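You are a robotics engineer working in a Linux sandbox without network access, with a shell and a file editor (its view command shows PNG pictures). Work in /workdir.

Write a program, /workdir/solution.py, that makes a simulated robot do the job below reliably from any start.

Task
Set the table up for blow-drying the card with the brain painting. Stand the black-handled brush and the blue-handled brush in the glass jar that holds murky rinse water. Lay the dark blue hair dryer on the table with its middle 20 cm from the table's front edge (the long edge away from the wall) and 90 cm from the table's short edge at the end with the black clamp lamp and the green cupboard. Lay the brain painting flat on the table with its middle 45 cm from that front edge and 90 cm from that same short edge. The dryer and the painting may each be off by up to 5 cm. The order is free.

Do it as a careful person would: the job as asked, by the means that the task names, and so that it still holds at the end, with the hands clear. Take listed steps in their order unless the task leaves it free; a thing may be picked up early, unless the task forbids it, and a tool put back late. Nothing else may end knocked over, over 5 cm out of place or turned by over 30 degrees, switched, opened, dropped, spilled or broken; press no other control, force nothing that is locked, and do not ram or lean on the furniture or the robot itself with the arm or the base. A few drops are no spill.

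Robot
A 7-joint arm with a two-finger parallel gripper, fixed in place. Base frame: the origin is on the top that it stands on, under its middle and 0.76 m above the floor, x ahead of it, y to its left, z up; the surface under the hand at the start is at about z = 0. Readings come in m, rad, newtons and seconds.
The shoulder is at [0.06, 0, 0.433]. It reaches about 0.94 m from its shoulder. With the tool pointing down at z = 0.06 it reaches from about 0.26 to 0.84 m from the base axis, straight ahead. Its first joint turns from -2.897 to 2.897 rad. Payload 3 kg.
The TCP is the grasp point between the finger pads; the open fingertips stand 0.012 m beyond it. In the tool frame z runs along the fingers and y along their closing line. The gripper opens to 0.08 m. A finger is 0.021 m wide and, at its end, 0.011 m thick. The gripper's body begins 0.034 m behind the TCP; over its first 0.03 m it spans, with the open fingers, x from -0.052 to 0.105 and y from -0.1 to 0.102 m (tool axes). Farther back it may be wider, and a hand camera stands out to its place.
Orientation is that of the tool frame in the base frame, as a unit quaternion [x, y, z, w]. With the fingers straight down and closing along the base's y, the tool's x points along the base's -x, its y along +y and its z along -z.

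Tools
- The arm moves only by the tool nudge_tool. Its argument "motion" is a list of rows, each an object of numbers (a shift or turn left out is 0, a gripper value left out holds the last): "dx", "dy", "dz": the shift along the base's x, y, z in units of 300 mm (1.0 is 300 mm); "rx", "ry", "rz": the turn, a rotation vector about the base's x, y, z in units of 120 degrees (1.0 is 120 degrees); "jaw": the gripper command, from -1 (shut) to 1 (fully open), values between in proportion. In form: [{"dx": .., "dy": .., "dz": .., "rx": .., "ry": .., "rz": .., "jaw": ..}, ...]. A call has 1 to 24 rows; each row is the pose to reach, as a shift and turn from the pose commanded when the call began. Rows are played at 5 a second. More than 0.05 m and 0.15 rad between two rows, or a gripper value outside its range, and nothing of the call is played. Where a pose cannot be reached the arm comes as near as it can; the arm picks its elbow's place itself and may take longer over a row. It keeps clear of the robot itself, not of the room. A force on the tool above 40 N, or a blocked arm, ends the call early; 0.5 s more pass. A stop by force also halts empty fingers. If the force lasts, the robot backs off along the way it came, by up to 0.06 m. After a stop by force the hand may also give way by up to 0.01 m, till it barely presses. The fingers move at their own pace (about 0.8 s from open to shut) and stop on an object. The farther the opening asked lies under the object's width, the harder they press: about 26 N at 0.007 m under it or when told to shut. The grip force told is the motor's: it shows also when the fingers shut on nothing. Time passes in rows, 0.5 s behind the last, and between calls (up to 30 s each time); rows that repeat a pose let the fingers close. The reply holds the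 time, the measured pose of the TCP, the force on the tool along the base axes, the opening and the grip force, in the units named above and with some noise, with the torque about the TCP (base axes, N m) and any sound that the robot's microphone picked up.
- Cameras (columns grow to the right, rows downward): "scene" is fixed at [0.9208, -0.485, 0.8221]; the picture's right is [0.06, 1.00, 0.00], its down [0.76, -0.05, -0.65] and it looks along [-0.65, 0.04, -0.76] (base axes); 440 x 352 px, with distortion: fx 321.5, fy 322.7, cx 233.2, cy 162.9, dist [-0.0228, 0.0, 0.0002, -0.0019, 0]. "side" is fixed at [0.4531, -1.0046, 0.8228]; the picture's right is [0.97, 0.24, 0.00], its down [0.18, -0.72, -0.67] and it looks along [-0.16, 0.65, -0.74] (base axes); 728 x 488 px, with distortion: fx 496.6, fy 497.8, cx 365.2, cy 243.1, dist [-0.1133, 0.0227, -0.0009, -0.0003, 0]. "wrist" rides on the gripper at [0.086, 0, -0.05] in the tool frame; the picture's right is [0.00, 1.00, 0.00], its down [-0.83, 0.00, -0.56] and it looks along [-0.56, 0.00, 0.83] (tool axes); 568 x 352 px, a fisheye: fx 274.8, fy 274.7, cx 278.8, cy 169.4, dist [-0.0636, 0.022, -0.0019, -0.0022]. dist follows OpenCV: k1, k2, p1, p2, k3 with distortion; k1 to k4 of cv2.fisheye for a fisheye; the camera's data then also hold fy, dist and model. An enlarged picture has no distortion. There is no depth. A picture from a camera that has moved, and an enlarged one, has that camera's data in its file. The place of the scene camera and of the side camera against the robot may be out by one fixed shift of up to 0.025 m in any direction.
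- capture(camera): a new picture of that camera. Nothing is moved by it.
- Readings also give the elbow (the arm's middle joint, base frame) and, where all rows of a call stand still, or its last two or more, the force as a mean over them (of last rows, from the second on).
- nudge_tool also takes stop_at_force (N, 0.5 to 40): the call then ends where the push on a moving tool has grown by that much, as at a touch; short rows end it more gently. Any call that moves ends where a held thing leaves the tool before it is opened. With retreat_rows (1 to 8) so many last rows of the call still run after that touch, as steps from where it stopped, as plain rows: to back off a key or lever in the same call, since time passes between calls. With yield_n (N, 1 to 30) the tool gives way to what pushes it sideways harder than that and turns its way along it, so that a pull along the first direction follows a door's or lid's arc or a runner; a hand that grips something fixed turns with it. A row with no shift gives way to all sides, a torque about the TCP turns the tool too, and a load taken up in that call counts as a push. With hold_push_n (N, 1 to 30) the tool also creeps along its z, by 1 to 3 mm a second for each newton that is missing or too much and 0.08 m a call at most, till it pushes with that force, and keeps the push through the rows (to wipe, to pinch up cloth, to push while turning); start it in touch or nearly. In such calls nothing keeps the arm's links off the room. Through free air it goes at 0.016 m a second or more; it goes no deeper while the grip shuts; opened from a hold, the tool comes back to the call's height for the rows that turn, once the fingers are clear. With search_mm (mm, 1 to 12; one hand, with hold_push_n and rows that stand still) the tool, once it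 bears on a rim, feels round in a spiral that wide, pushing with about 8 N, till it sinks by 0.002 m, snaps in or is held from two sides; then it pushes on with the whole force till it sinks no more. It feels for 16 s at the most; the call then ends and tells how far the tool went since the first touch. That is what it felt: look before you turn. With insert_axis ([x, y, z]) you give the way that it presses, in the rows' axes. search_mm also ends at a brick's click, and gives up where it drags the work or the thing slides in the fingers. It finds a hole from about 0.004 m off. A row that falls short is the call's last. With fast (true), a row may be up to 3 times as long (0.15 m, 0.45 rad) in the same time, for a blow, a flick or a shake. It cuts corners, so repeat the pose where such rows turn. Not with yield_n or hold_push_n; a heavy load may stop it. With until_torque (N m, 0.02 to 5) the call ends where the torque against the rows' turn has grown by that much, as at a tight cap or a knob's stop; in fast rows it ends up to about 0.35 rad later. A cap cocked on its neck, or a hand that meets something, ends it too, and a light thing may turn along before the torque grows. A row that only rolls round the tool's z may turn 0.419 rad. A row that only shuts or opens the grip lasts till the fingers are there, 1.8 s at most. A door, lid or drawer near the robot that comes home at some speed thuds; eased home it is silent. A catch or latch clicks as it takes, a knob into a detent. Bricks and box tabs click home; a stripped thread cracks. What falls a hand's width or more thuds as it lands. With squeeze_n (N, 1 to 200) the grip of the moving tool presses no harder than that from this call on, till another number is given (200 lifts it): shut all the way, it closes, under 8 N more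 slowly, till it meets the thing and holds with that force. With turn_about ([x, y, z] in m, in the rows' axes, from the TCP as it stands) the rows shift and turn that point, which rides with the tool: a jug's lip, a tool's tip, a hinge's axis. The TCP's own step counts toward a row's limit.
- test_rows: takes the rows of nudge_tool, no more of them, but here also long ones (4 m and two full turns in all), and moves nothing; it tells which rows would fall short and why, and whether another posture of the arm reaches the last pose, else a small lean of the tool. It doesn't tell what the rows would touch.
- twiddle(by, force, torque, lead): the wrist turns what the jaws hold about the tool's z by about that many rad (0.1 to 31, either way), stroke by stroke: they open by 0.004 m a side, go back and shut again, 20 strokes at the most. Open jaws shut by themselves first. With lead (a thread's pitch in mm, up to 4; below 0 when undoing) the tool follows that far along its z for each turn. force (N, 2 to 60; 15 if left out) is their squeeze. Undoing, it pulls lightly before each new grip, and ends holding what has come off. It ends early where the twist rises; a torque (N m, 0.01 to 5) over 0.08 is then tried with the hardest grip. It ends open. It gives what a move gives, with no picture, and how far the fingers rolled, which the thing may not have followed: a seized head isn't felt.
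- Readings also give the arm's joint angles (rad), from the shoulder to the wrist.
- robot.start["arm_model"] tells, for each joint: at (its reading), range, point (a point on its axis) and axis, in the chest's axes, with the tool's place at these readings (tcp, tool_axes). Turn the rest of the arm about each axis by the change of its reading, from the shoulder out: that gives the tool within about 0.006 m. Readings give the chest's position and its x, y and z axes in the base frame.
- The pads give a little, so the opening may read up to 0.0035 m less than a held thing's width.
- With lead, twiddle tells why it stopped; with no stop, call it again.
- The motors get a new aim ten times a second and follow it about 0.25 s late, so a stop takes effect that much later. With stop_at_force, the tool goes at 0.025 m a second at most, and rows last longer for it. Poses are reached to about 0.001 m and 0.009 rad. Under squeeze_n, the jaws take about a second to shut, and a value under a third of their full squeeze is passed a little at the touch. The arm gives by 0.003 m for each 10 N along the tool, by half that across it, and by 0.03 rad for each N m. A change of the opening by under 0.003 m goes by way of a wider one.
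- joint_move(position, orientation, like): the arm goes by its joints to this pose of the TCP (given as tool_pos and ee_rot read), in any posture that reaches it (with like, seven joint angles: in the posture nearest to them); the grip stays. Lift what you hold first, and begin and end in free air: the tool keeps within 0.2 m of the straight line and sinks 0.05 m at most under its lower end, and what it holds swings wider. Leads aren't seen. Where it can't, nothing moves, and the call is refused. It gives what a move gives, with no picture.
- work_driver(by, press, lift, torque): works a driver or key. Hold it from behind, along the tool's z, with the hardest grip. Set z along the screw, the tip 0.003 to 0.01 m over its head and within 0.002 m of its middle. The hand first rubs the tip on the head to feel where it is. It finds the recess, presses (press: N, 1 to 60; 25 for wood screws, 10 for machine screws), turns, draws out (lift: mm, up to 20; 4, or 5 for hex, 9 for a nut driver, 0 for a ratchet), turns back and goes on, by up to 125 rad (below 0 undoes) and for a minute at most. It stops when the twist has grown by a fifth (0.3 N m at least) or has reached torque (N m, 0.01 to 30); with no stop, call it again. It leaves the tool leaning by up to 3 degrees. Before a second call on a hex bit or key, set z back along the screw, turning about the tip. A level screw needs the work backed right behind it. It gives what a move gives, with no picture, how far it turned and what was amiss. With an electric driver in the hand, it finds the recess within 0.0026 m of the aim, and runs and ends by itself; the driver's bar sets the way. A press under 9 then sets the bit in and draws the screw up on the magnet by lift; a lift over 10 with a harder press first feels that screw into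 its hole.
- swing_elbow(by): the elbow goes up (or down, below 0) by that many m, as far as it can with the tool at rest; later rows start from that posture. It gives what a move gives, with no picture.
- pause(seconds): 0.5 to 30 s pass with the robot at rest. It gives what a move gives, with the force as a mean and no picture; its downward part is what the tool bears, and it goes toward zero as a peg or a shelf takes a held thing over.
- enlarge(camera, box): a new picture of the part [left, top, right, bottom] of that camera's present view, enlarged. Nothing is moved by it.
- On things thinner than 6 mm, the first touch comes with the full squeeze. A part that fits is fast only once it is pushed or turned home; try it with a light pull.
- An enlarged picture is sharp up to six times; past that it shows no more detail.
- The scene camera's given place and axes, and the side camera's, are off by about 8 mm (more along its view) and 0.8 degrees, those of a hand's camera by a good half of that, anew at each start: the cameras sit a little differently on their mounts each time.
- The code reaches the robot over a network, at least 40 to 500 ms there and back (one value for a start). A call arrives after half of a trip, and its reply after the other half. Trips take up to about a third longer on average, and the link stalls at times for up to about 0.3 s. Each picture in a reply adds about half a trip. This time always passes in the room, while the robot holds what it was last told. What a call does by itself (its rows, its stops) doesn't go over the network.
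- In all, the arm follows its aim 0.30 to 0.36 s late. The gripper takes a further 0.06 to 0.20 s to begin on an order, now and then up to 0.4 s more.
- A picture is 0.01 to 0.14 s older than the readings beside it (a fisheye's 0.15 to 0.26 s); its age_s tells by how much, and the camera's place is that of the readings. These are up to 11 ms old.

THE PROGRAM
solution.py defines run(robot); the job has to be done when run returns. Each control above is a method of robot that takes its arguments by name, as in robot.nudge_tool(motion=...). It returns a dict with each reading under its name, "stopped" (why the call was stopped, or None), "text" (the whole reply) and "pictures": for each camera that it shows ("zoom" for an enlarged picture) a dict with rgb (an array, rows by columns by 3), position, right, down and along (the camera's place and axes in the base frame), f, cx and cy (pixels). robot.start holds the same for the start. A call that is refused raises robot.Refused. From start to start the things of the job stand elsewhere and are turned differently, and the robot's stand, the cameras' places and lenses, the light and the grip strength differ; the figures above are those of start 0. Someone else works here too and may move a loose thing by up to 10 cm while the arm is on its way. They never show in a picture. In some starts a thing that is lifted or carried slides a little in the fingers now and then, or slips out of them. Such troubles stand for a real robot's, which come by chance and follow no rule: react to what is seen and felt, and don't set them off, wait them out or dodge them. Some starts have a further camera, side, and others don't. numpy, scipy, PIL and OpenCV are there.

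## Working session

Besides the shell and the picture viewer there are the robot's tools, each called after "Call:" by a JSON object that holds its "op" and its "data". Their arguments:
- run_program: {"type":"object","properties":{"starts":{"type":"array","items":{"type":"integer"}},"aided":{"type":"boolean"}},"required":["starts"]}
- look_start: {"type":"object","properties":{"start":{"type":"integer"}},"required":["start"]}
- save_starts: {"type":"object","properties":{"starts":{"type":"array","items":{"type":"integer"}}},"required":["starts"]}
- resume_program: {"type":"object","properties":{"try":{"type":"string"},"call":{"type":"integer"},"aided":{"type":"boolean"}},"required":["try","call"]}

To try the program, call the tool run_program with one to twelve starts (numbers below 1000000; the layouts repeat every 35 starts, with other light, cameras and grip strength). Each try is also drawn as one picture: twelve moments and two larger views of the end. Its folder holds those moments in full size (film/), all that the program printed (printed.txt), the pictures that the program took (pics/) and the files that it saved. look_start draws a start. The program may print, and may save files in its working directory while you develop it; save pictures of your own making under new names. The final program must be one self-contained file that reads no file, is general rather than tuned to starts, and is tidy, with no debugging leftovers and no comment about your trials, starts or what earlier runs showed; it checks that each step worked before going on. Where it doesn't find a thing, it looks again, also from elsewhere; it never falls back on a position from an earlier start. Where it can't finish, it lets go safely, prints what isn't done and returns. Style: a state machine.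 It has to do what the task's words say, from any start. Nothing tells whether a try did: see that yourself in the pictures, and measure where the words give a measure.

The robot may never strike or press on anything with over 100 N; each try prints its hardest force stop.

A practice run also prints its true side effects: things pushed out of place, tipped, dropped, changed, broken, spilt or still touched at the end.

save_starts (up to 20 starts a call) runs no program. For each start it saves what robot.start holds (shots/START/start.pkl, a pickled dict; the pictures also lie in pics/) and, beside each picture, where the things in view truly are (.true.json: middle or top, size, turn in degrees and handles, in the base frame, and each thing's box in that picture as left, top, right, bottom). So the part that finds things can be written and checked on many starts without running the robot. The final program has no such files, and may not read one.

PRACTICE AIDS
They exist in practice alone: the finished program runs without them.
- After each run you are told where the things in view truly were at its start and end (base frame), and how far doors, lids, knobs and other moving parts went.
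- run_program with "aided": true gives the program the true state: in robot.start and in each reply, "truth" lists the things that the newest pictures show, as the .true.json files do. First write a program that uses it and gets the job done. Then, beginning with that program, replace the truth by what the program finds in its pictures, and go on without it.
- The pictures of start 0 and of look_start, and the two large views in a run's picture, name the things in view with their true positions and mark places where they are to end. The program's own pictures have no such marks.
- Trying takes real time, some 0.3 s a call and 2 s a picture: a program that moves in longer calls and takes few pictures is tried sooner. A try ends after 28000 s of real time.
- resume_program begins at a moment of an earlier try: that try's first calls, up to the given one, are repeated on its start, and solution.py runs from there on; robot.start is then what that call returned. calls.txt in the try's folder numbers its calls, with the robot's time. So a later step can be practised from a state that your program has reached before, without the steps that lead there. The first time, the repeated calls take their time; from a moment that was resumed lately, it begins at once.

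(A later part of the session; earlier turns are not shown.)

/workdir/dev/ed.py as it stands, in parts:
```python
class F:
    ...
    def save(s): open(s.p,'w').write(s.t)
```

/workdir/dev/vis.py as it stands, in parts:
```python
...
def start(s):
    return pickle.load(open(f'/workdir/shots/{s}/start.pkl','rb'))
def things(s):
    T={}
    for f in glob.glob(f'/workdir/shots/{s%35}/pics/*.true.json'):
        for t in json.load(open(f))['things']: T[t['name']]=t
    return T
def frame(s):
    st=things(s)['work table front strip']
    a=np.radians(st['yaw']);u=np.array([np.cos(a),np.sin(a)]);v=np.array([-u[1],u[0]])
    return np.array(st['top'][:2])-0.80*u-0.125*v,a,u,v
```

View /workdir/tmp/a.png

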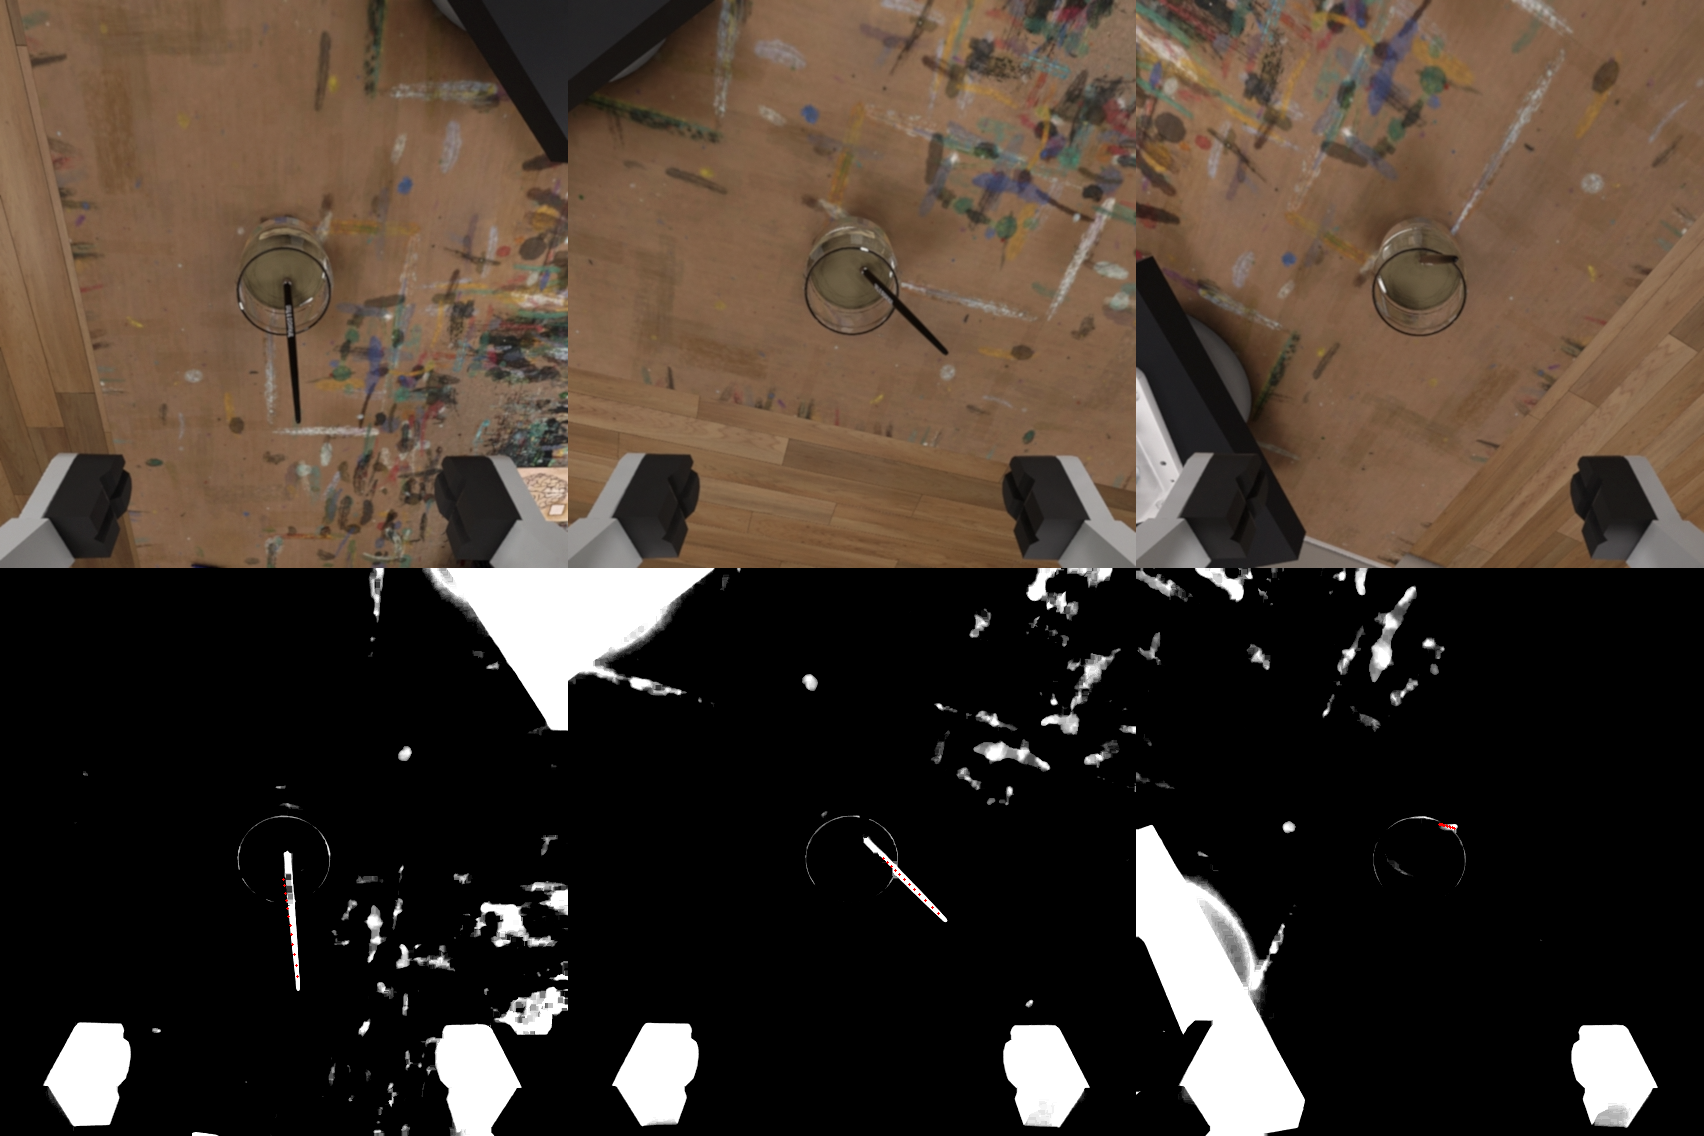

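Call:
{"op": "run_program", "data": {"starts": [387,388,390,396,397,398,399,400,406,407,409,411], "aided": false}}

```text
start 387: the program ran to its end; ended at 511 s after 300 calls; force stops 0; side effects: none; picture: runs/040_start387/film.png
truly, at the start (base frame, m): flat brush middle [0.41, 0.226, 0.004], turned 45.0 degrees; rinse water jar middle [0.285, -0.196, 0.053], turned 21.0 degrees; round brush middle [0.709, 0.219, 0.004], turned -135.0 degrees; hair dryer middle [0.281, 0.302, 0.046], turned 48.0 degrees; work table front strip top [0.513, 0.124, 0.0], turned 45.0 degrees; brain painting middle [0.179, 0.412, 0.001]; paint-stained table middle top [0.226, 0.297, 0.0], turned 45.0 degrees; white lamp head middle [0.17, 0.704, 0.442], turned to -0.0 degrees (shut -25.0, open 40.0); black lamp head middle [-0.102, 0.301, 0.422], turned to -0.0 degrees (shut -25.0, open 40.0); dryer filter lid middle [0.303, 0.433, 0.047], turned to -0.0 degrees (shut 0.0, open 110.0); olive green paint pan middle [0.103, 0.5, 0.008], turned 47.0 degrees; viridian paint pan middle [0.086, 0.482, 0.008], turned 47.0 degrees; yellow ochre paint pan middle [0.12, 0.518, 0.008], turned 47.0 degrees; sepia paint pan middle [0.137, 0.536, 0.008], turned 47.0 degrees; paint box with a sponge middle [0.124, 0.526, 0.009], turned 47.0 degrees; lime green paint pan middle [0.078, 0.524, 0.008], turned 47.0 degrees
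truly, at the end (base frame, m): flat brush middle [0.268, -0.187, 0.089], turned -54.0 degrees; rinse water jar middle [0.285, -0.196, 0.053], turned 21.0 degrees; round brush middle [0.273, -0.181, 0.083], turned -49.0 degrees; hair dryer middle [0.533, 0.251, 0.046], turned 112.0 degrees; work table front strip top [0.513, 0.124, 0.0], turned 45.0 degrees; brain painting middle [0.348, 0.425, 0.001]; paint-stained table middle top [0.226, 0.297, 0.0], turned 45.0 degrees
truly, parts that move: white lamp head turns from -25 (shut) to 40 (open) degrees: -0 at the start, -0 to -0 on the way, -0 at the end; black lamp head turns from -25 (shut) to 40 (open) degrees: -0 at the start, -0 to -0 on the way, -0 at the end; dryer filter lid turns from 0 (shut) to 110 (open) degrees: -0 at the start, -0 to -0 on the way, -0 at the end; dryer heat switch slides from 0 (shut) to 16 (open) mm: 16 at the start, 16 to 16 on the way, 16 at the end; dryer speed switch slides from 0 (shut) to 16 (open) mm: -0 at the start, -0 to -0 on the way, -0 at the end; cool shot button slides from 0 (shut) to 4 (open) mm: -0 at the start, -0 to -0 on the way, -0 at the end
Done.

start 388: the program ran to its end; ended at 1092 s after 582 calls; force stops 0; side effects: none; picture: runs/040_start388/film.png
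truly, at the start (base frame, m): flat brush middle [0.343, -0.337, 0.004], turned 119.0 degrees; rinse water jar middle [0.027, -0.511, 0.053], turned -161.0 degrees; round brush middle [0.248, -0.673, 0.004], turned 106.0 degrees; hair dryer middle [0.553, -0.605, 0.046], turned -130.0 degrees; work table front strip top [0.265, -0.654, 0.0], turned -45.0 degrees; brain painting middle [0.553, -0.32, 0.001]; paint-stained table middle top [0.439, -0.368, 0.0], turned -45.0 degrees
truly, at the end (base frame, m): flat brush middle [0.039, -0.499, 0.086], turned -135.0 degrees; rinse water jar middle [0.027, -0.511, 0.053], turned -161.0 degrees; round brush middle [0.032, -0.491, 0.082], turned -140.0 degrees; hair dryer middle [0.385, -0.675, 0.046], turned -27.0 degrees; work table front strip top [0.265, -0.654, 0.0], turned -45.0 degrees; brain painting middle [0.568, -0.495, 0.001]; paint-stained table middle top [0.439, -0.368, 0.0], turned -45.0 degrees
truly, parts that move: dryer heat switch slides from 0 (shut) to 16 (open) mm: 16 at the start, 16 to 16 on the way, 16 at the end; dryer speed switch slides from 0 (shut) to 16 (open) mm: -0 at the start, -0 to -0 on the way, -0 at the end; dryer filter lid turns from 0 (shut) to 110 (open) degrees: -0 at the start, -0 to -0 on the way, -0 at the end; cool shot button slides from 0 (shut) to 4 (open) mm: -0 at the start, -0 to -0 on the way, -0 at the end; black lamp head turns from -25 (shut) to 40 (open) degrees: -0 at the start, -0 to -0 on the way, -0 at the end; white lamp head turns from -25 (shut) to 40 (open) degrees: -0 at the start, -0 to -0 on the way, -0 at the end
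FETCH_BRUSH: the hand met something on its way
FETCH_BRUSH: the hand met something on its way
FETCH_BRUSH: the hand met something on its way
Done.

start 390: the program ran to its end; ended at 884 s after 497 calls; force stops 0; side effects: none; picture: runs/040_start390/film.png
truly, at the start (base frame, m): flat brush middle [0.308, -0.404, 0.004], turned 180.0 degrees; rinse water jar middle [-0.001, -0.356, 0.053], turned -135.0 degrees; round brush middle [0.446, -0.72, 0.004], turned 95.0 degrees; hair dryer middle [0.578, -0.512, 0.047], turned 176.0 degrees; work table front strip top [0.265, -0.654, 0.0], turned -45.0 degrees; brain painting middle [0.553, -0.32, 0.001]; paint-stained table middle top [0.439, -0.368, 0.0], turned -45.0 degrees; black lamp head middle [0.442, -0.039, 0.422], turned to -0.0 degrees (shut -25.0, open 40.0); indigo paint pan middle [0.516, -0.128, 0.008], turned -43.0 degrees; violet paint pan middle [0.534, -0.144, 0.008], turned -43.0 degrees; sap green paint pan middle [0.552, -0.161, 0.008], turned -43.0 degrees; burnt sienna paint pan middle [0.57, -0.178, 0.008], turned -43.0 degrees; speckled paint box middle [0.561, -0.165, 0.009], turned -43.0 degrees; lamp black paint pan middle [0.588, -0.195, 0.008], turned -43.0 degrees; cobalt blue paint pan middle [0.54, -0.102, 0.008], turned -43.0 degrees; magenta paint pan middle [0.558, -0.118, 0.008], turned -43.0 degrees
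truly, at the end (base frame, m): flat brush middle [0.01, -0.342, 0.087], turned -146.0 degrees; rinse water jar middle [-0.001, -0.356, 0.053], turned -135.0 degrees; round brush middle [0.018, -0.348, 0.083], turned -166.0 degrees; hair dryer middle [0.393, -0.678, 0.047], turned 37.0 degrees; work table front strip top [0.265, -0.654, 0.0], turned -45.0 degrees; brain painting middle [0.567, -0.494, 0.001]; paint-stained table middle top [0.439, -0.368, 0.0], turned -45.0 degrees
truly, parts that move: black lamp head turns from -25 (shut) to 40 (open) degrees: -0 at the start, -0 to -0 on the way, -0 at the end; dryer filter lid turns from 0 (shut) to 110 (open) degrees: -0 at the start, -0 to -0 on the way, -0 at the end; dryer speed switch slides from 0 (shut) to 16 (open) mm: -0 at the start, -0 to -0 on the way, -0 at the end; dryer heat switch slides from 0 (shut) to 16 (open) mm: 16 at the start, 16 to 16 on the way, 16 at the end; white lamp head turns from -25 (shut) to 40 (open) degrees: -0 at the start, -0 to -0 on the way, -0 at the end; cool shot button slides from 0 (shut) to 4 (open) mm: -0 at the start, -0 to -0 on the way, -0 at the end
LAY_DRYER: a motion ended early (stopped in row 9: the held thing left the tool; the commanded pose is now the measured one)
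GRASP_DRYER: a motion ended early (stopped in row 7: the held thing left the tool; the commanded pose is now the measured one)
Done.

start 396: the program ran to its end; ended at 631 s after 396 calls; force stops 0; side effects: none; picture: runs/040_start396/film.png
truly, at the start (base frame, m): flat brush middle [0.39, -0.564, 0.004], turned -28.0 degrees; rinse water jar middle [0.052, -0.39, 0.053], turned 49.0 degrees; round brush middle [0.128, -0.597, 0.004], turned 52.0 degrees; hair dryer middle [0.533, -0.433, 0.046], turned -124.0 degrees; work table front strip top [0.265, -0.654, 0.0], turned -45.0 degrees; brain painting middle [0.553, -0.32, 0.001]; paint-stained table middle top [0.439, -0.368, 0.0], turned -45.0 degrees
truly, at the end (base frame, m): flat brush middle [0.07, -0.389, 0.087], turned -157.0 degrees; rinse water jar middle [0.052, -0.39, 0.053], turned 49.0 degrees; round brush middle [0.069, -0.381, 0.082], turned -159.0 degrees; hair dryer middle [0.391, -0.677, 0.046], turned 6.0 degrees; work table front strip top [0.265, -0.654, 0.0], turned -45.0 degrees; brain painting middle [0.566, -0.496, 0.001]; paint-stained table middle top [0.439, -0.368, 0.0], turned -45.0 degrees
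truly, parts that move: dryer heat switch slides from 0 (shut) to 16 (open) mm: 16 at the start, 16 to 16 on the way, 16 at the end; dryer speed switch slides from 0 (shut) to 16 (open) mm: -0 at the start, -0 to -0 on the way, -0 at the end; dryer filter lid turns from 0 (shut) to 110 (open) degrees: -0 at the start, -0 to -0 on the way, -0 at the end; black lamp head turns from -25 (shut) to 40 (open) degrees: -0 at the start, -0 to -0 on the way, -0 at the end; cool shot button slides from 0 (shut) to 4 (open) mm: -0 at the start, -0 to -0 on the way, -0 at the end
FETCH_BRUSH: the hand met something on its way
Done.

start 397: the program ran to its end; ended at 366 s after 251 calls; force stops 0; side effects: none; picture: runs/040_start397/film.png
truly, at the start (base frame, m): flat brush middle [0.368, -0.552, 0.004], turned -45.0 degrees; rinse water jar middle [0.012, -0.351, 0.053], turned 62.0 degrees; round brush middle [0.223, -0.445, 0.004], turned 97.0 degrees; hair dryer middle [0.543, -0.483, 0.046], turned -27.0 degrees; work table front strip top [0.265, -0.654, 0.0], turned -45.0 degrees; brain painting middle [0.553, -0.32, 0.001]; paint-stained table middle top [0.438, -0.368, 0.0], turned -45.0 degrees; black lamp head middle [0.442, -0.039, 0.422], turned to -0.0 degrees (shut -25.0, open 40.0); cool shot button middle [0.577, -0.485, 0.031], slid to -0.0 (shut 0.0, open 0.004); dryer speed switch middle [0.586, -0.519, 0.045], slid to -0.0 (shut 0.0, open 0.016); burnt sienna paint pan middle [0.57, -0.178, 0.008], turned -43.0 degrees; sap green paint pan middle [0.552, -0.161, 0.008], turned -43.0 degrees; lamp black paint pan middle [0.588, -0.195, 0.008], turned -43.0 degrees; violet paint pan middle [0.534, -0.145, 0.008], turned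 -43.0 degrees; speckled paint box middle [0.561, -0.165, 0.009], turned -43.0 degrees; white lamp head middle [0.846, -0.311, 0.442], turned to -0.0 degrees (shut -25.0, open 40.0)
truly, at the end (base frame, m): flat brush middle [-0.001, -0.342, 0.087], turned -25.0 degrees; rinse water jar middle [0.012, -0.351, 0.053], turned 62.0 degrees; round brush middle [-0.005, -0.347, 0.082], turned -10.0 degrees; hair dryer middle [0.393, -0.676, 0.046], turned 25.0 degrees; work table front strip top [0.265, -0.654, 0.0], turned -45.0 degrees; brain painting middle [0.564, -0.493, 0.001]; paint-stained table middle top [0.438, -0.368, 0.0], turned -45.0 degrees
truly, parts that move: black lamp head turns from -25 (shut) to 40 (open) degrees: -0 at the start, -0 to -0 on the way, -0 at the end; cool shot button slides from 0 (shut) to 4 (open) mm: -0 at the start, -0 to -0 on the way, -0 at the end; dryer speed switch slides from 0 (shut) to 16 (open) mm: -0 at the start, -0 to -0 on the way, -0 at the end; white lamp head turns from -25 (shut) to 40 (open) degrees: -0 at the start, -0 to -0 on the way, -0 at the end; dryer heat switch slides from 0 (shut) to 16 (open) mm: 16 at the start, 16 to 16 on the way, 16 at the end; dryer filter lid turns from 0 (shut) to 110 (open) degrees: -0 at the start, -0 to -0 on the way, -0 at the end
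Done.

start 398: the program ran to its end; ended at 423 s after 258 calls; force stops 0; side effects: none; picture: runs/040_start398/film.png
truly, at the start (base frame, m): flat brush middle [0.287, -0.457, 0.004], turned -29.0 degrees; rinse water jar middle [-0.008, -0.388, 0.053], turned -29.0 degrees; round brush middle [0.32, -0.612, 0.004], turned -70.0 degrees; hair dryer middle [0.532, -0.442, 0.071], turned 123.0 degrees; work table front strip top [0.265, -0.654, 0.0], turned -45.0 degrees; brain painting middle [0.557, -0.32, 0.001]; paint-stained table middle top [0.438, -0.368, 0.0], turned -45.0 degrees
truly, at the end (base frame, m): flat brush middle [-0.021, -0.4, 0.087], turned 14.0 degrees; rinse water jar middle [-0.008, -0.388, 0.053], turned -29.0 degrees; round brush middle [-0.026, -0.393, 0.082], turned 15.0 degrees; hair dryer middle [0.385, -0.675, 0.071], turned 50.0 degrees; work table front strip top [0.265, -0.654, 0.0], turned -45.0 degrees; brain painting middle [0.562, -0.498, 0.001]; paint-stained table middle top [0.438, -0.368, 0.0], turned -45.0 degrees
truly, parts that move: dryer filter lid turns from 0 (shut) to 110 (open) degrees: -0 at the start, -0 to -0 on the way, -0 at the end; cool shot button slides from 0 (shut) to 4 (open) mm: -0 at the start, -0 to -0 on the way, -0 at the end; dryer speed switch slides from 0 (shut) to 16 (open) mm: 0 at the start, 0 to 0 on the way, 0 at the end; dryer heat switch slides from 0 (shut) to 16 (open) mm: 16 at the start, 16 to 16 on the way, 16 at the end; white lamp head turns from -25 (shut) to 40 (open) degrees: -0 at the start, -0 to -0 on the way, -0 at the end; black lamp head turns from -25 (shut) to 40 (open) degrees: -0 at the start, -0 to -0 on the way, -0 at the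 end
Done.

start 399: the program ran to its end; ended at 605 s after 373 calls; force stops 0; side effects: none; picture: runs/040_start399/film.png
truly, at the start (base frame, m): flat brush middle [0.333, -0.412, 0.004], turned -26.0 degrees; rinse water jar middle [0.176, -0.474, 0.053], turned 6.0 degrees; round brush middle [0.217, -0.643, 0.004], turned 75.0 degrees; hair dryer middle [0.595, -0.534, 0.046], turned 129.0 degrees; work table front strip top [0.265, -0.654, 0.0], turned -45.0 degrees; brain painting middle [0.553, -0.32, 0.001]; paint-stained table middle top [0.439, -0.368, 0.0], turned -45.0 degrees
truly, at the end (base frame, m): flat brush middle [0.183, -0.457, 0.087], turned -143.0 degrees; rinse water jar middle [0.176, -0.474, 0.053], turned 6.0 degrees; round brush middle [0.19, -0.462, 0.082], turned -139.0 degrees; hair dryer middle [0.403, -0.671, 0.046], turned 70.0 degrees; work table front strip top [0.265, -0.654, 0.0], turned -45.0 degrees; brain painting middle [0.564, -0.496, 0.001]; paint-stained table middle top [0.439, -0.368, 0.0], turned -45.0 degrees; dryer filter lid middle [0.374, -0.541, 0.047], turned to -0.0 degrees (shut 0.0, open 110.0); cool shot button middle [0.402, -0.637, 0.031], slid to -0.0 (shut 0.0, open 0.004); dryer speed switch middle [0.434, -0.624, 0.045], slid to -0.0 (shut 0.0, open 0.016); dryer heat switch middle [0.454, -0.627, 0.041], slid to 0.016 (shut 0.0, open 0.016)
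truly, parts that move: dryer filter lid turns from 0 (shut) to 110 (open) degrees: -0 at the start, -0 to -0 on the way, -0 at the end; dryer speed switch slides from 0 (shut) to 16 (open) mm: -0 at the start, -0 to -0 on the way, -0 at the end; cool shot button slides from 0 (shut) to 4 (open) mm: -0 at the start, -0 to -0 on the way, -0 at the end; dryer heat switch slides from 0 (shut) to 16 (open) mm: 16 at the start, 16 to 16 on the way, 16 at the end; black lamp head turns from -25 (shut) to 40 (open) degrees: -0 at the start, -0 to -0 on the way, -0 at the end; white lamp head turns from -25 (shut) to 40 (open) degrees: -0 at the start, -0 to -0 on the way, -0 at the end
GRASP_BRUSH: a thing is no longer where it was seen
GRASP_BRUSH: a thing is no longer where it was seen
Done.

start 400: the program ran to its end; ended at 584 s after 366 calls; force stops 0; side effects: none; picture: runs/040_start400/film.png
truly, at the start (base frame, m): flat brush middle [0.287, -0.352, 0.004], turned -68.0 degrees; rinse water jar middle [0.118, -0.614, 0.053], turned 37.0 degrees; round brush middle [0.331, -0.663, 0.004], turned -111.0 degrees; hair dryer middle [0.575, -0.552, 0.046], turned 97.0 degrees; work table front strip top [0.265, -0.654, 0.0], turned -45.0 degrees; brain painting middle [0.553, -0.32, 0.001]; paint-stained table middle top [0.439, -0.368, 0.0], turned -45.0 degrees; black lamp head middle [0.442, -0.039, 0.422], turned to -0.0 degrees (shut -25.0, open 40.0); blank card middle [0.392, -0.074, 0.0]; indigo paint pan middle [0.516, -0.128, 0.008], turned -43.0 degrees; violet paint pan middle [0.534, -0.144, 0.008], turned -43.0 degrees; sap green paint pan middle [0.552, -0.161, 0.008], turned -43.0 degrees; speckled paint box middle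 [0.561, -0.165, 0.009], turned -43.0 degrees; burnt sienna paint pan middle [0.57, -0.178, 0.008], turned -43.0 degrees; cobalt blue paint pan middle [0.54, -0.102, 0.008], turned -43.0 degrees; dryer filter lid middle [0.492, -0.449, 0.047], turned to -0.0 degrees (shut 0.0, open 110.0)
truly, at the end (base frame, m): flat brush middle [0.136, -0.61, 0.088], turned -144.0 degrees; rinse water jar middle [0.118, -0.614, 0.053], turned 37.0 degrees; round brush middle [0.133, -0.602, 0.082], turned -144.0 degrees; hair dryer middle [0.397, -0.676, 0.046], turned 79.0 degrees; work table front strip top [0.265, -0.654, 0.0], turned -45.0 degrees; brain painting middle [0.565, -0.497, 0.001]; paint-stained table middle top [0.439, -0.368, 0.0], turned -45.0 degrees; dryer filter lid middle [0.349, -0.551, 0.047], turned to -0.0 degrees (shut 0.0, open 110.0); cool shot button middle [0.39, -0.642, 0.031], slid to -0.0 (shut 0.0, open 0.004); dryer speed switch middle [0.42, -0.625, 0.045], slid to -0.0 (shut 0.0, open 0.016); dryer heat switch middle [0.441, -0.625, 0.041], slid to 0.016 (shut 0.0, open 0.016)
truly, parts that move: black lamp head turns from -25 (shut) to 40 (open) degrees: -0 at the start, -0 to -0 on the way, -0 at the end; dryer filter lid turns from 0 (shut) to 110 (open) degrees: -0 at the start, -0 to -0 on the way, -0 at the end; cool shot button slides from 0 (shut) to 4 (open) mm: -0 at the start, -0 to -0 on the way, -0 at the end; dryer speed switch slides from 0 (shut) to 16 (open) mm: -0 at the start, -0 to -0 on the way, -0 at the end; dryer heat switch slides from 0 (shut) to 16 (open) mm: 16 at the start, 16 to 16 on the way, 16 at the end
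Done.

start 406: the program ran to its end; ended at 522 s after 352 calls; force stops 2, the hardest at 40 N; side effects: none; picture: runs/040_start406/film.png
truly, at the start (base frame, m): flat brush middle [0.39, 0.209, 0.004], turned -145.0 degrees; rinse water jar middle [0.412, -0.058, 0.053], turned -83.0 degrees; round brush middle [0.564, 0.055, 0.004], turned 82.0 degrees; hair dryer middle [0.223, 0.288, 0.046], turned 38.0 degrees; work table front strip top [0.513, 0.124, 0.0], turned 45.0 degrees; brain painting middle [0.178, 0.412, 0.001]; paint-stained table middle top [0.226, 0.297, 0.0], turned 45.0 degrees
truly, at the end (base frame, m): flat brush middle [0.404, -0.042, 0.087], turned -41.0 degrees; rinse water jar middle [0.412, -0.058, 0.053], turned -83.0 degrees; round brush middle [0.395, -0.047, 0.083], turned -38.0 degrees; hair dryer middle [0.538, 0.251, 0.046], turned 97.0 degrees; work table front strip top [0.513, 0.124, 0.0], turned 45.0 degrees; brain painting middle [0.351, 0.43, 0.001]; paint-stained table middle top [0.226, 0.297, 0.0], turned 45.0 degrees
truly, parts that move: dryer filter lid turns from 0 (shut) to 110 (open) degrees: -0 at the start, -0 to -0 on the way, -0 at the end; dryer speed switch slides from 0 (shut) to 16 (open) mm: -0 at the start, -0 to -0 on the way, -0 at the end; dryer heat switch slides from 0 (shut) to 16 (open) mm: 16 at the start, 16 to 16 on the way, 16 at the end; cool shot button slides from 0 (shut) to 4 (open) mm: -0 at the start, -0 to -0 on the way, -0 at the end; white lamp head turns from -25 (shut) to 40 (open) degrees: -0 at the start, -0 to -0 on the way, -0 at the end; black lamp head turns from -25 (shut) to 40 (open) degrees: -0 at the start, -0 to -0 on the way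, -0 at the end
GRASP_BRUSH: the hand met something on its way
Done.

start 407: the program ran to its end; ended at 557 s after 376 calls; force stops 0; side effects: none; picture: runs/040_start407/film.png
truly, at the start (base frame, m): flat brush middle [0.41, -0.416, 0.004], turned 44.0 degrees; rinse water jar middle [0.194, -0.54, 0.053], turned -108.0 degrees; round brush middle [0.337, -0.723, 0.004], turned -179.0 degrees; hair dryer middle [0.623, -0.504, 0.046], turned 34.0 degrees; work table front strip top [0.265, -0.654, 0.0], turned -45.0 degrees; brain painting middle [0.553, -0.32, 0.001]; paint-stained table middle top [0.439, -0.368, 0.0], turned -45.0 degrees; black lamp head middle [0.442, -0.039, 0.422], turned to -0.0 degrees (shut -25.0, open 40.0)
truly, at the end (base frame, m): flat brush middle [0.203, -0.527, 0.086], turned -120.0 degrees; rinse water jar middle [0.194, -0.54, 0.053], turned -108.0 degrees; round brush middle [0.193, -0.527, 0.076], turned -125.0 degrees; hair dryer middle [0.392, -0.679, 0.046], turned 23.0 degrees; work table front strip top [0.265, -0.654, 0.0], turned -45.0 degrees; brain painting middle [0.566, -0.497, 0.001]; paint-stained table middle top [0.439, -0.368, 0.0], turned -45.0 degrees; cool shot button middle [0.416, -0.655, 0.031], slid to -0.0 (shut 0.0, open 0.004); dryer filter lid middle [0.468, -0.569, 0.047], turned to -0.0 degrees (shut 0.0, open 110.0); dryer speed switch middle [0.447, -0.669, 0.045], slid to -0.0 (shut 0.0, open 0.016); dryer heat switch middle [0.459, -0.686, 0.041], slid to 0.016 (shut 0.0, open 0.016)
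truly, parts that move: black lamp head turns from -25 (shut) to 40 (open) degrees: -0 at the start, -0 to -0 on the way, -0 at the end; cool shot button slides from 0 (shut) to 4 (open) mm: -0 at the start, -0 to -0 on the way, -0 at the end; dryer filter lid turns from 0 (shut) to 110 (open) degrees: -0 at the start, -0 to -0 on the way, -0 at the end; dryer speed switch slides from 0 (shut) to 16 (open) mm: -0 at the start, -0 to -0 on the way, -0 at the end; dryer heat switch slides from 0 (shut) to 16 (open) mm: 16 at the start, 16 to 16 on the way, 16 at the end; white lamp head turns from -25 (shut) to 40 (open) degrees: -0 at the start, -0 to -0 on the way, -0 at the end
GRASP_BRUSH: a motion ended early (stopped in row 9: the held thing left the tool; the commanded pose is now the measured one)
Done.

start 409: the program ran to its end; ended at 645 s after 342 calls; force stops 2, the hardest at 40 N; side effects: none; picture: runs/040_start409/film.png
truly, at the start (base frame, m): flat brush middle [0.348, -0.506, 0.004], turned -127.0 degrees; rinse water jar middle [0.194, -0.472, 0.053], turned 67.0 degrees; round brush middle [0.351, -0.631, 0.004], turned 58.0 degrees; hair dryer middle [0.622, -0.512, 0.046], turned -138.0 degrees; work table front strip top [0.265, -0.654, 0.0], turned -45.0 degrees; brain painting middle [0.553, -0.32, 0.001]; paint-stained table middle top [0.439, -0.368, 0.0], turned -45.0 degrees; black lamp head middle [0.442, -0.039, 0.422], turned to -0.0 degrees (shut -25.0, open 40.0); bottle cap middle [0.675, 0.039, 0.099], turned -30.0 degrees; bottle cap middle [0.728, -0.014, 0.099], turned -30.0 degrees; bottle cap middle [0.781, -0.067, 0.099], turned -44.0 degrees; white lamp head middle [0.846, -0.311, 0.442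], turned to -0.0 degrees (shut -25.0, open 40.0); teal paint bottle middle [0.675, 0.039, 0.052], turned -30.0 degrees; cobalt blue paint pan middle [0.54, -0.102, 0.008], turned -43.0 degrees; magenta paint pan middle [0.558, -0.118, 0.008], turned -43.0 degrees; pen middle [0.478, 0.16, 0.075], turned 74.0 degrees
truly, at the end (base frame, m): flat brush middle [0.186, -0.487, 0.087], turned 76.0 degrees; rinse water jar middle [0.194, -0.472, 0.053], turned 67.0 degrees; round brush middle [0.211, -0.486, 0.084], turned 166.0 degrees; hair dryer middle [0.387, -0.674, 0.046], turned -39.0 degrees; work table front strip top [0.265, -0.654, 0.0], turned -45.0 degrees; brain painting middle [0.566, -0.496, 0.001]; paint-stained table middle top [0.439, -0.368, 0.0], turned -45.0 degrees; cool shot button middle [0.419, -0.684, 0.031], slid to -0.0 (shut 0.0, open 0.004); dryer speed switch middle [0.42, -0.719, 0.045], slid to -0.0 (shut 0.0, open 0.016); dryer heat switch middle [0.411, -0.737, 0.041], slid to 0.016 (shut 0.0, open 0.016)
truly, parts that move: black lamp head turns from -25 (shut) to 40 (open) degrees: -0 at the start, -0.1 to 0.1 on the way, -0.1 at the end; white lamp head turns from -25 (shut) to 40 (open) degrees: -0 at the start, -0 to -0 on the way, -0 at the end; dryer heat switch slides from 0 (shut) to 16 (open) mm: 16 at the start, 16 to 16 on the way, 16 at the end; dryer speed switch slides from 0 (shut) to 16 (open) mm: -0 at the start, -0 to -0 on the way, -0 at the end; dryer filter lid turns from 0 (shut) to 110 (open) degrees: -0 at the start, -0 to -0 on the way, -0 at the end; cool shot button slides from 0 (shut) to 4 (open) mm: -0 at the start, -0 to -0 on the way, -0 at the end
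FIND_TABLE: a motion ended early (stopped in row 4: the force on the tool passed its limit at 40 N (the readings are from after the stop); the commanded pose is now the measured one)
FIND_TABLE: a motion ended early (the force on the tool passed its limit at 40 N (the readings are from after the stop); the commanded pose is now the measured one)
GRASP_BRUSH: a motion ended early (stopped in row 9: the held thing left the tool; the commanded pose is now the measured one)
Done.

start 411: the program ran to its end; ended at 656 s after 338 calls; force stops 0; side effects: none; picture: runs/040_start411/film.png
truly, at the start (base frame, m): flat brush middle [0.296, 0.206, 0.004], turned 158.0 degrees; rinse water jar middle [0.33, -0.015, 0.053], turned 71.0 degrees; round brush middle [0.569, 0.124, 0.004], turned -98.0 degrees; hair dryer middle [0.624, 0.433, 0.046], turned 79.0 degrees; work table front strip top [0.513, 0.124, 0.0], turned 45.0 degrees; brain painting middle [0.179, 0.412, 0.001]; paint-stained table middle top [0.226, 0.297, 0.0], turned 45.0 degrees; black lamp head middle [-0.102, 0.301, 0.422], turned to -0.0 degrees (shut -25.0, open 40.0)
truly, at the end (base frame, m): flat brush middle [0.314, -0.008, 0.087], turned 1.0 degrees; rinse water jar middle [0.33, -0.015, 0.053], turned 71.0 degrees; round brush middle [0.321, -0.016, 0.076], turned -1.0 degrees; hair dryer middle [0.533, 0.249, 0.046], turned 97.0 degrees; work table front strip top [0.513, 0.124, 0.0], turned 45.0 degrees; brain painting middle [0.349, 0.426, 0.001]; paint-stained table middle top [0.226, 0.297, 0.0], turned 45.0 degrees; cool shot button middle [0.517, 0.279, 0.031], slid to -0.0 (shut 0.0, open 0.004); dryer speed switch middle [0.539, 0.305, 0.045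], slid to -0.0 (shut 0.0, open 0.016)
truly, parts that move: black lamp head turns from -25 (shut) to 40 (open) degrees: -0 at the start, -0 to -0 on the way, -0 at the end; cool shot button slides from 0 (shut) to 4 (open) mm: -0 at the start, -0 to -0 on the way, -0 at the end; dryer speed switch slides from 0 (shut) to 16 (open) mm: -0 at the start, -0 to -0 on the way, -0 at the end; dryer heat switch slides from 0 (shut) to 16 (open) mm: 16 at the start, 16 to 16 on the way, 16 at the end; dryer filter lid turns from 0 (shut) to 110 (open) degrees: -0 at the start, -0 to -0 on the way, -0 at the end; white lamp head turns from -25 (shut) to 40 (open) degrees: -0 at the start, -0 to -0 on the way, -0 at the end
AIM_BRUSH: the blue-handled brush cannot be lined up with the jar
Done.
```

```bash
cd /workdir; head -24 runs/040_start409/calls.txt | tr '\n' ';'; ls runs/040_start409/film; ls runs/040_start409/pics | grep png | head -8; cat runs/040_start409/pics/000_wrist.json; echo; cat runs/040_start409/pics/000_scene.json; python3 - <<'E'
from PIL import Image
import glob
fs=['runs/040_start409/pics/000_scene.png','runs/040_start409/pics/000_wrist.png']+sorted(glob.glob('runs/040_start409/film/*'))[:2]
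W=Image.new('RGB',(1400,1000))
for k,f in enumerate(fs):
    i=Image.open(f); s=min(700/i.width,500/i.height); W.paste(i.resize((int(i.width*s),int(i.height*s)),Image.LANCZOS),((k%2)*700,(k//2)*500))
W.save('tmp/a.png')
E
```

```text
1 1.4 s nudge_tool;2 3.1 s nudge_tool;3 4.7 s nudge_tool;4 6.1 s joint_move;5 7.8 s nudge_tool;6 9.3 s nudge_tool;7 11.9 s joint_move;8 14.3 s joint_move;9 15.7 s pause;10 16.1 s capture;11 18.6 s joint_move;12 20.9 s joint_move;13 22.2 s pause;14 22.6 s capture;15 25.1 s joint_move;16 27.3 s joint_move;17 28.8 s joint_move;18 30.2 s pause;19 30.5 s capture;20 33.0 s joint_move;21 34.4 s pause;22 34.7 s capture;23 36.8 s joint_move;24 38.2 s pause;00_0s.png
01_25s.png
02_63s.png
03_88s.png
04_116s.png
05_148s.png
06_210s.png
07_264s.png
08_329s.png
09_414s.png
10_573s.png
11_645s.png
000_scene.png
000_side.png
000_wrist.png
012_wrist.png
017_wrist.png
023_wrist.png
027_wrist.png
031_wrist.png
{"position": [0.4622, -0.0651, 0.4545], "right": [-0.0012, 1.0, 0.0003], "down": [0.8268, 0.0009, 0.5624], "along": [0.5624, 0.0008, -0.8268], "f": 274.8, "cx": 278.8, "cy": 169.4, "fy": 274.7, "dist": [-0.0636, 0.022, -0.0019, -0.0022], "model": "fisheye", "age_s": 0.211}
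{"position": [-0.051, -0.8785, 0.728], "right": [0.7956, -0.6058, 0.0], "down": [-0.3921, -0.5149, -0.7623], "along": [0.4618, 0.6065, -0.6472], "f": 351.1, "cx": 233.2, "cy": 162.9, "fy": 352.4, "dist": [-0.0228, 0.0, 0.0002, -0.0019, 0], "model": "radial", "age_s": 0.097}
```

View /workdir/tmp/a.png

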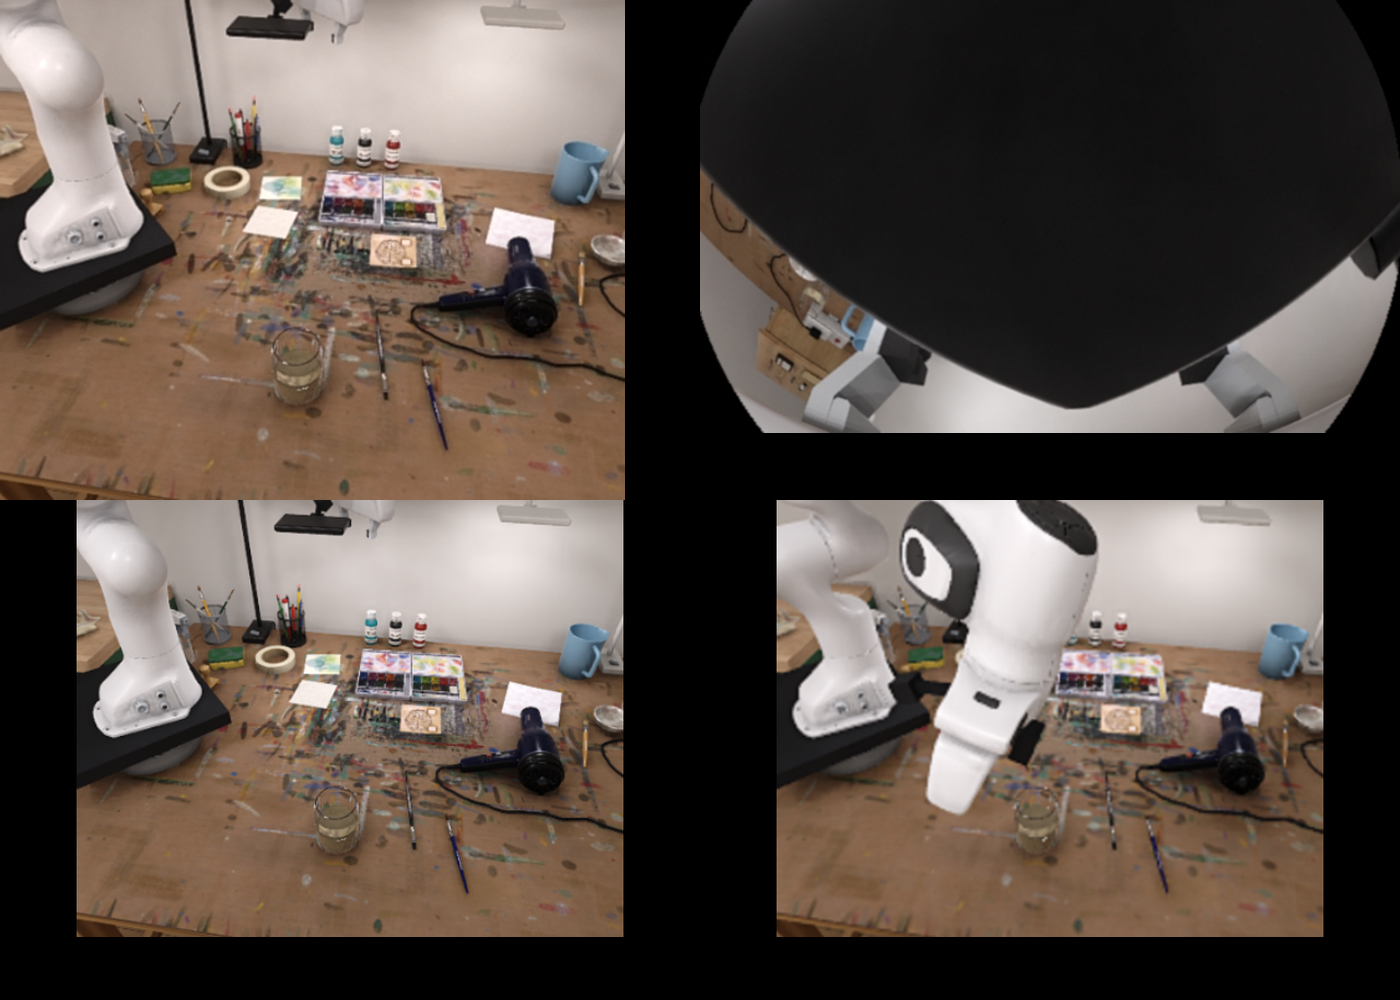

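Call:
{"op": "save_starts", "data": {"starts": [409,406,411,399,388]}}

```text
shots/409: start.pkl, pics/000_scene.true.json, pics/000_wrist.true.json, pics/000_side.true.json
shots/406: start.pkl, pics/000_scene.true.json, pics/000_wrist.true.json, pics/000_side.true.json
shots/411: start.pkl, pics/000_scene.true.json, pics/000_wrist.true.json, pics/000_side.true.json
shots/399: start.pkl, pics/000_scene.true.json, pics/000_wrist.true.json, pics/000_side.true.json
shots/388: start.pkl, pics/000_scene.true.json, pics/000_wrist.true.json, pics/000_side.true.json
```

```bash
cd /workdir/dev; cat f1.py; cat vis.py | head -40; python3 - <<'E'
import vis,os,json,glob,numpy as np
np.set_printoptions(precision=3,suppress=True,linewidth=200)
T=vis.things(409)
for k in T:
    if 'lamp' in k and 'pan' not in k: print(T[k])
rows=[]
for s in sorted(int(x) for x in os.listdir('/workdir/shots')):
    st=vis.start(s); o,a,u,v=vis.frame(s); p=np.array(st['tool_pos']); l=np.array([(p[:2]-o)@u,(p[:2]-o)@v,p[2]])
    rows.append((s,*l,*p[:2],np.degrees(np.arctan2(p[1],p[0])-a),np.hypot(*p[:2]),np.degrees(a),*st['ee_rot']))
rows=np.array(rows); print(len(rows)); print(rows[np.argsort(-rows[:,2])][:32]); print(rows.min(0),rows.max(0))
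E
```

```text
# opening steps on saved starts: direction, jar in the scene view, clearance from lamps in FIND_TABLE
import pickle,sys,json,glob,types
from job import *
import vis
rows=[]
for s in sorted(int(p.split('/')[-1]) for p in glob.glob('../shots/*')):
    if s%2!=int(sys.argv[1]): continue
    st=pickle.load(open(f'../shots/{s}/start.pkl','rb')); alt=s%35 in(2,16,19,21,26)
    yaw=np.radians(45 if alt else -45); head=np.array([-0.102, 0.301, 0.422] if alt else [0.442,-0.039,0.422])
    T=Table(head*FLAT-about_z(yaw)@[0.49,0.685,0],yaw); th=vis.things(s%35)
    d=table_direction([View(st['pictures'][c]) for c in('scene','wrist')]); dry=np.array(th['hair dryer']['centre'])
    v=View(st['pictures']['scene']); px=v.pixels(np.array([th['rinse water jar']['centre']]))[0]; H,W=v.rgb.shape[:2]
    border=min(px[0],px[1],W-px[0],H-px[1])/v.lens['f']*np.linalg.norm(v.place-th['rinse water jar']['centre'])
    if d is None: print(s,'NO DIRECTION'); continue
    K=Kinematics(st); arm=Arm(types.SimpleNamespace(start=st)); P=Planner(K,arm,Scene())
    ob=np.vstack([spheres(*T.point(np.array([(x-0.05,y+dy,z),(x+0.05,y+dy,z)])),0.012,6) for dy in(-0.033,0,0.035) for x,y,z in((0.49,0.685,0.422),(0.968,0.778,0.442))]+[spheres(*T.point([(0.2,*r),(1.4,*r)]),0.1,16) for r in WALL_SIDE[:2]])
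    cl=lambda J:np.minimum(hand_gap(*K.forward(J)[:2],hand_boxes(OPEN),ob),gap(K.limbs(J),ob))
    c0=cl(arm.joints[None])[0]; first=c0
    if wrap(np.arctan2(*arm.position[1::-1])-d)>np.radians(-10):
        goal=np.linalg.norm(arm.position*FLAT)*heading(d-np.radians(10))+arm.position[2]*UP; J=[arm.joints]
        for p in np.linspace(arm.position,goal,15)[1:]: J.append(K.solve(p[None],arm.rotation[None],J[-1][None],8)[0][0])
        first=cl(np.array(J)).min(); arm.joints=J[-1]
    later=1; n=0
    for x,y,a in TABLE_VIEWS:
        p=P.viewpoint(about_z(d)@[x,y,0],0.45,d+np.radians([a,a-15,a+15]),0.0)
        if p:
            n+=1; way=[arm.joints,*P.route(p.joints,NOTHING),p.joints]
            later=min(later,*(cl(np.linspace(a_,b_,8)).min() for a_,b_ in zip(way,way[1:]))); arm.joints=p.joints
    e=np.degrees(wrap(d-np.arctan2(dry[1],dry[0]))); rows.append((e,np.degrees(wrap(d-yaw)),border,c0,first,later,n))
    if abs(e)>10 or border<0.08 or first<min(c0-0.003,0.04) or later<0.05 or n<5: print(s,np.round(rows[-1],3))
print(len(rows),np.round(np.percentile(rows,[0,50,100],axis=0),3))
import numpy as np, cv2, json
from PIL import Image
def load(path):
    c=json.load(open(path.replace('.png','.json')))
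    c={k:(np.array(v) if isinstance(v,list) else v) for k,v in c.items()}
    c['rgb']=np.array(Image.open(path).convert('RGB'))
    return c
def project(c,P):
    P=np.asarray(P,float)-c['position']
    x,y,z=P@c['right'],P@c['down'],P@c['along']
    d=c.get('dist'); m=c.get('model')
    if m=='fisheye':
        r=np.hypot(x,y); t=np.arctan2(r,z); t2=t*t
        s=t*(1+t2*(d[0]+t2*(d[1]+t2*(d[2]+t2*d[3]))))/np.maximum(r,1e-9)
        a,b=x*s,y*s; ok=t<1.15
    else:
        ok=z>0.01; z=np.maximum(z,0.01); a,b=x/z,y/z
        if d is not None:
            r2=a*a+b*b; ok&=r2<1.5; k=1+r2*(d[0]+r2*(d[1]+r2*d[4]))
            a,b=a*k+2*d[2]*a*b+d[3]*(r2+2*a*a),b*k+d[2]*(r2+2*b*b)+2*d[3]*a*b
    u=c['cx']+c['f']*a; v=c['cy']+c.get('fy',c['f'])*b
    return np.where(ok,u,-1e4),np.where(ok,v,-1e4)
def ortho(c,centre,yaw,w,h,res,z=0):
    xs=(np.arange(int(w/res))+0.5)*res-w/2; ys=h/2-(np.arange(int(h/res))+0.5)*res
    X,Y=np.meshgrid(xs,ys); ca,sa=np.cos(yaw),np.sin(yaw)
    P=np.stack([centre[0]+ca*X-sa*Y,centre[1]+sa*X+ca*Y,np.full_like(X,z)],-1)
    u,v=project(c,P)
    return cv2.remap(c['rgb'],u.astype('f4'),v.astype('f4'),cv2.INTER_LINEAR)
def grid(im,w,h,res,step=0.02):
    im=im.copy()
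    for k in range(-50,51):
        x=int((k*step+w/2)/res); y=int((h/2-k*step)/res)
        ov=im.copy()
        cv2.line(ov,(x,0),(x,im.shape[0]),(0,255,0),1); cv2.line(ov,(0,y),(im.shape[1],y),(0,255,0),1)
        im=cv2.addWeighted(ov,0.4,im,0.6,0)
        cv2.putText(im,str(int(round(k*step*1000))),(x+2,12),0,0.4,(255,255,0)); cv2.putText(im,str(int(round(k*step*1000))),(2,y-2),0,0.4,(255,255,0))
    return im
import glob,pickle
def start(s):
    return pickle.load(open(f'/workdir/shots/{s}/start.pkl','rb'))
{'name': 'black lamp head', 'centre': [0.442, -0.039, 0.422], 'handles': [[0.414, -0.067, 0.422]], 'moves': 'turns', 'axis': [-0.71, 0.71, 0.0], 'pivot': [0.477, -0.003, 0.422], 'now': -0.0, 'shut_open': [-25.0, 40.0], 'box': [139, -28, 164, -15]}
105
[[255.      0.679   0.815   0.342   0.667  -0.08   38.125   0.672 -45.      0.      1.      0.      0.   ]
 [ 20.      0.688   0.803   0.383   0.665  -0.095  36.87    0.672 -45.      0.      1.      0.      0.   ]
 [250.      0.696   0.792   0.397   0.663  -0.109  35.661   0.672 -45.      0.      1.      0.      0.   ]
 [ 18.      0.697   0.79    0.351   0.662  -0.111  35.463   0.672 -45.      0.      1.      0.      0.   ]
 [ 33.      0.698   0.789   0.396   0.662  -0.112  35.4     0.672 -45.      0.      1.      0.      0.   ]
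 [259.      0.706   0.777   0.368   0.659  -0.127  34.117   0.672 -45.      0.      1.      0.      0.   ]
 [ 17.      0.716   0.762   0.394   0.656  -0.144  32.635   0.672 -45.      0.      1.      0.      0.   ]
 [409.      0.583   0.743   0.404   0.548  -0.064  38.324   0.552 -45.      0.      1.      0.      0.   ]
 [248.      0.737   0.727   0.357   0.646  -0.183  29.158   0.672 -45.      0.      1.      0.      0.   ]
 [ 31.      0.744   0.715   0.353   0.642  -0.197  27.924   0.672 -45.      0.      1.      0.      0.   ]
 [208.      0.748   0.707   0.354   0.64   -0.206  27.18    0.672 -45.      0.      1.      0.      0.   ]
 [ 28.      0.757   0.689   0.397   0.633  -0.224  25.516   0.672 -45.      0.      1.      0.      0.   ]
 [224.      0.757   0.687   0.374   0.632  -0.226  25.322   0.672 -45.     -0.001   1.      0.      0.   ]
 [ 38.      0.643   0.665   0.401   0.536  -0.161  28.242   0.56  -45.     -0.001   1.      0.      0.   ]
 [201.      0.737   0.66    0.321   0.09    0.458  33.904   0.467  45.      0.      1.      0.      0.   ]
 [ 21.      0.737   0.643   0.369   0.102   0.446  32.073   0.457  45.      0.      1.      0.      0.   ]
 [ 36.      0.662   0.625   0.354   0.521  -0.203  23.727   0.56  -45.     -0.001   1.      0.      0.   ]
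 [251.      0.668   0.613   0.349   0.516  -0.216  22.305   0.56  -45.     -0.001   1.      0.      0.   ]
 [218.      0.67    0.607   0.364   0.514  -0.221  21.705   0.56  -45.     -0.001   1.      0.      0.   ]
 [243.      0.674   0.597   0.35    0.51   -0.232  20.559   0.56  -45.     -0.001   1.      0.      0.   ]
 [252.      0.621   0.555   0.419   0.442  -0.223  18.187   0.495 -45.      0.      1.      0.      0.   ]
 [217.      0.614   0.542   0.423   0.428  -0.228  17.025   0.485 -45.      0.      1.      0.      0.   ]
 [226.      0.73    0.529   0.356   0.178   0.361  18.734   0.402  45.      0.      1.      0.      0.   ]
 [  1.      0.621   0.519   0.425   0.417  -0.248  14.19    0.485 -45.      0.      1.      0.      0.   ]
 [  8.      0.621   0.517   0.353   0.415  -0.251  13.888   0.485 -45.      0.      1.      0.      0.   ]
 [ 13.      0.624   0.513   0.387   0.415  -0.255  13.439   0.487 -45.      0.      1.     -0.001   0.001]
 [  7.      0.623   0.511   0.365   0.413  -0.256  13.232   0.485 -45.      0.      1.      0.      0.   ]
 [200.      0.616   0.511   0.404   0.408  -0.251  13.361   0.479 -45.      0.      1.      0.      0.   ]
 [  2.      0.738   0.504   0.319   0.201   0.349  15.015   0.403  45.      0.      1.      0.      0.   ]
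 [205.      0.623   0.501   0.339   0.406  -0.263  12.068   0.484 -45.      0.      1.      0.      0.   ]
 [234.      0.647   0.497   0.346   0.419  -0.283  11.002   0.506 -45.      0.      1.      0.      0.   ]
 [ 12.      0.572   0.495   0.355   0.365  -0.231  12.701   0.432 -45.      0.      1.      0.      0.   ]]
[  0.      0.411  -0.043   0.318  -0.076  -0.552 -52.814   0.377 -45.     -0.001   1.     -0.001  -0.001] [411.      0.84    0.815   0.425   0.667   0.458  38.324   0.672  45.      0.      1.      0.001   0.001]
```

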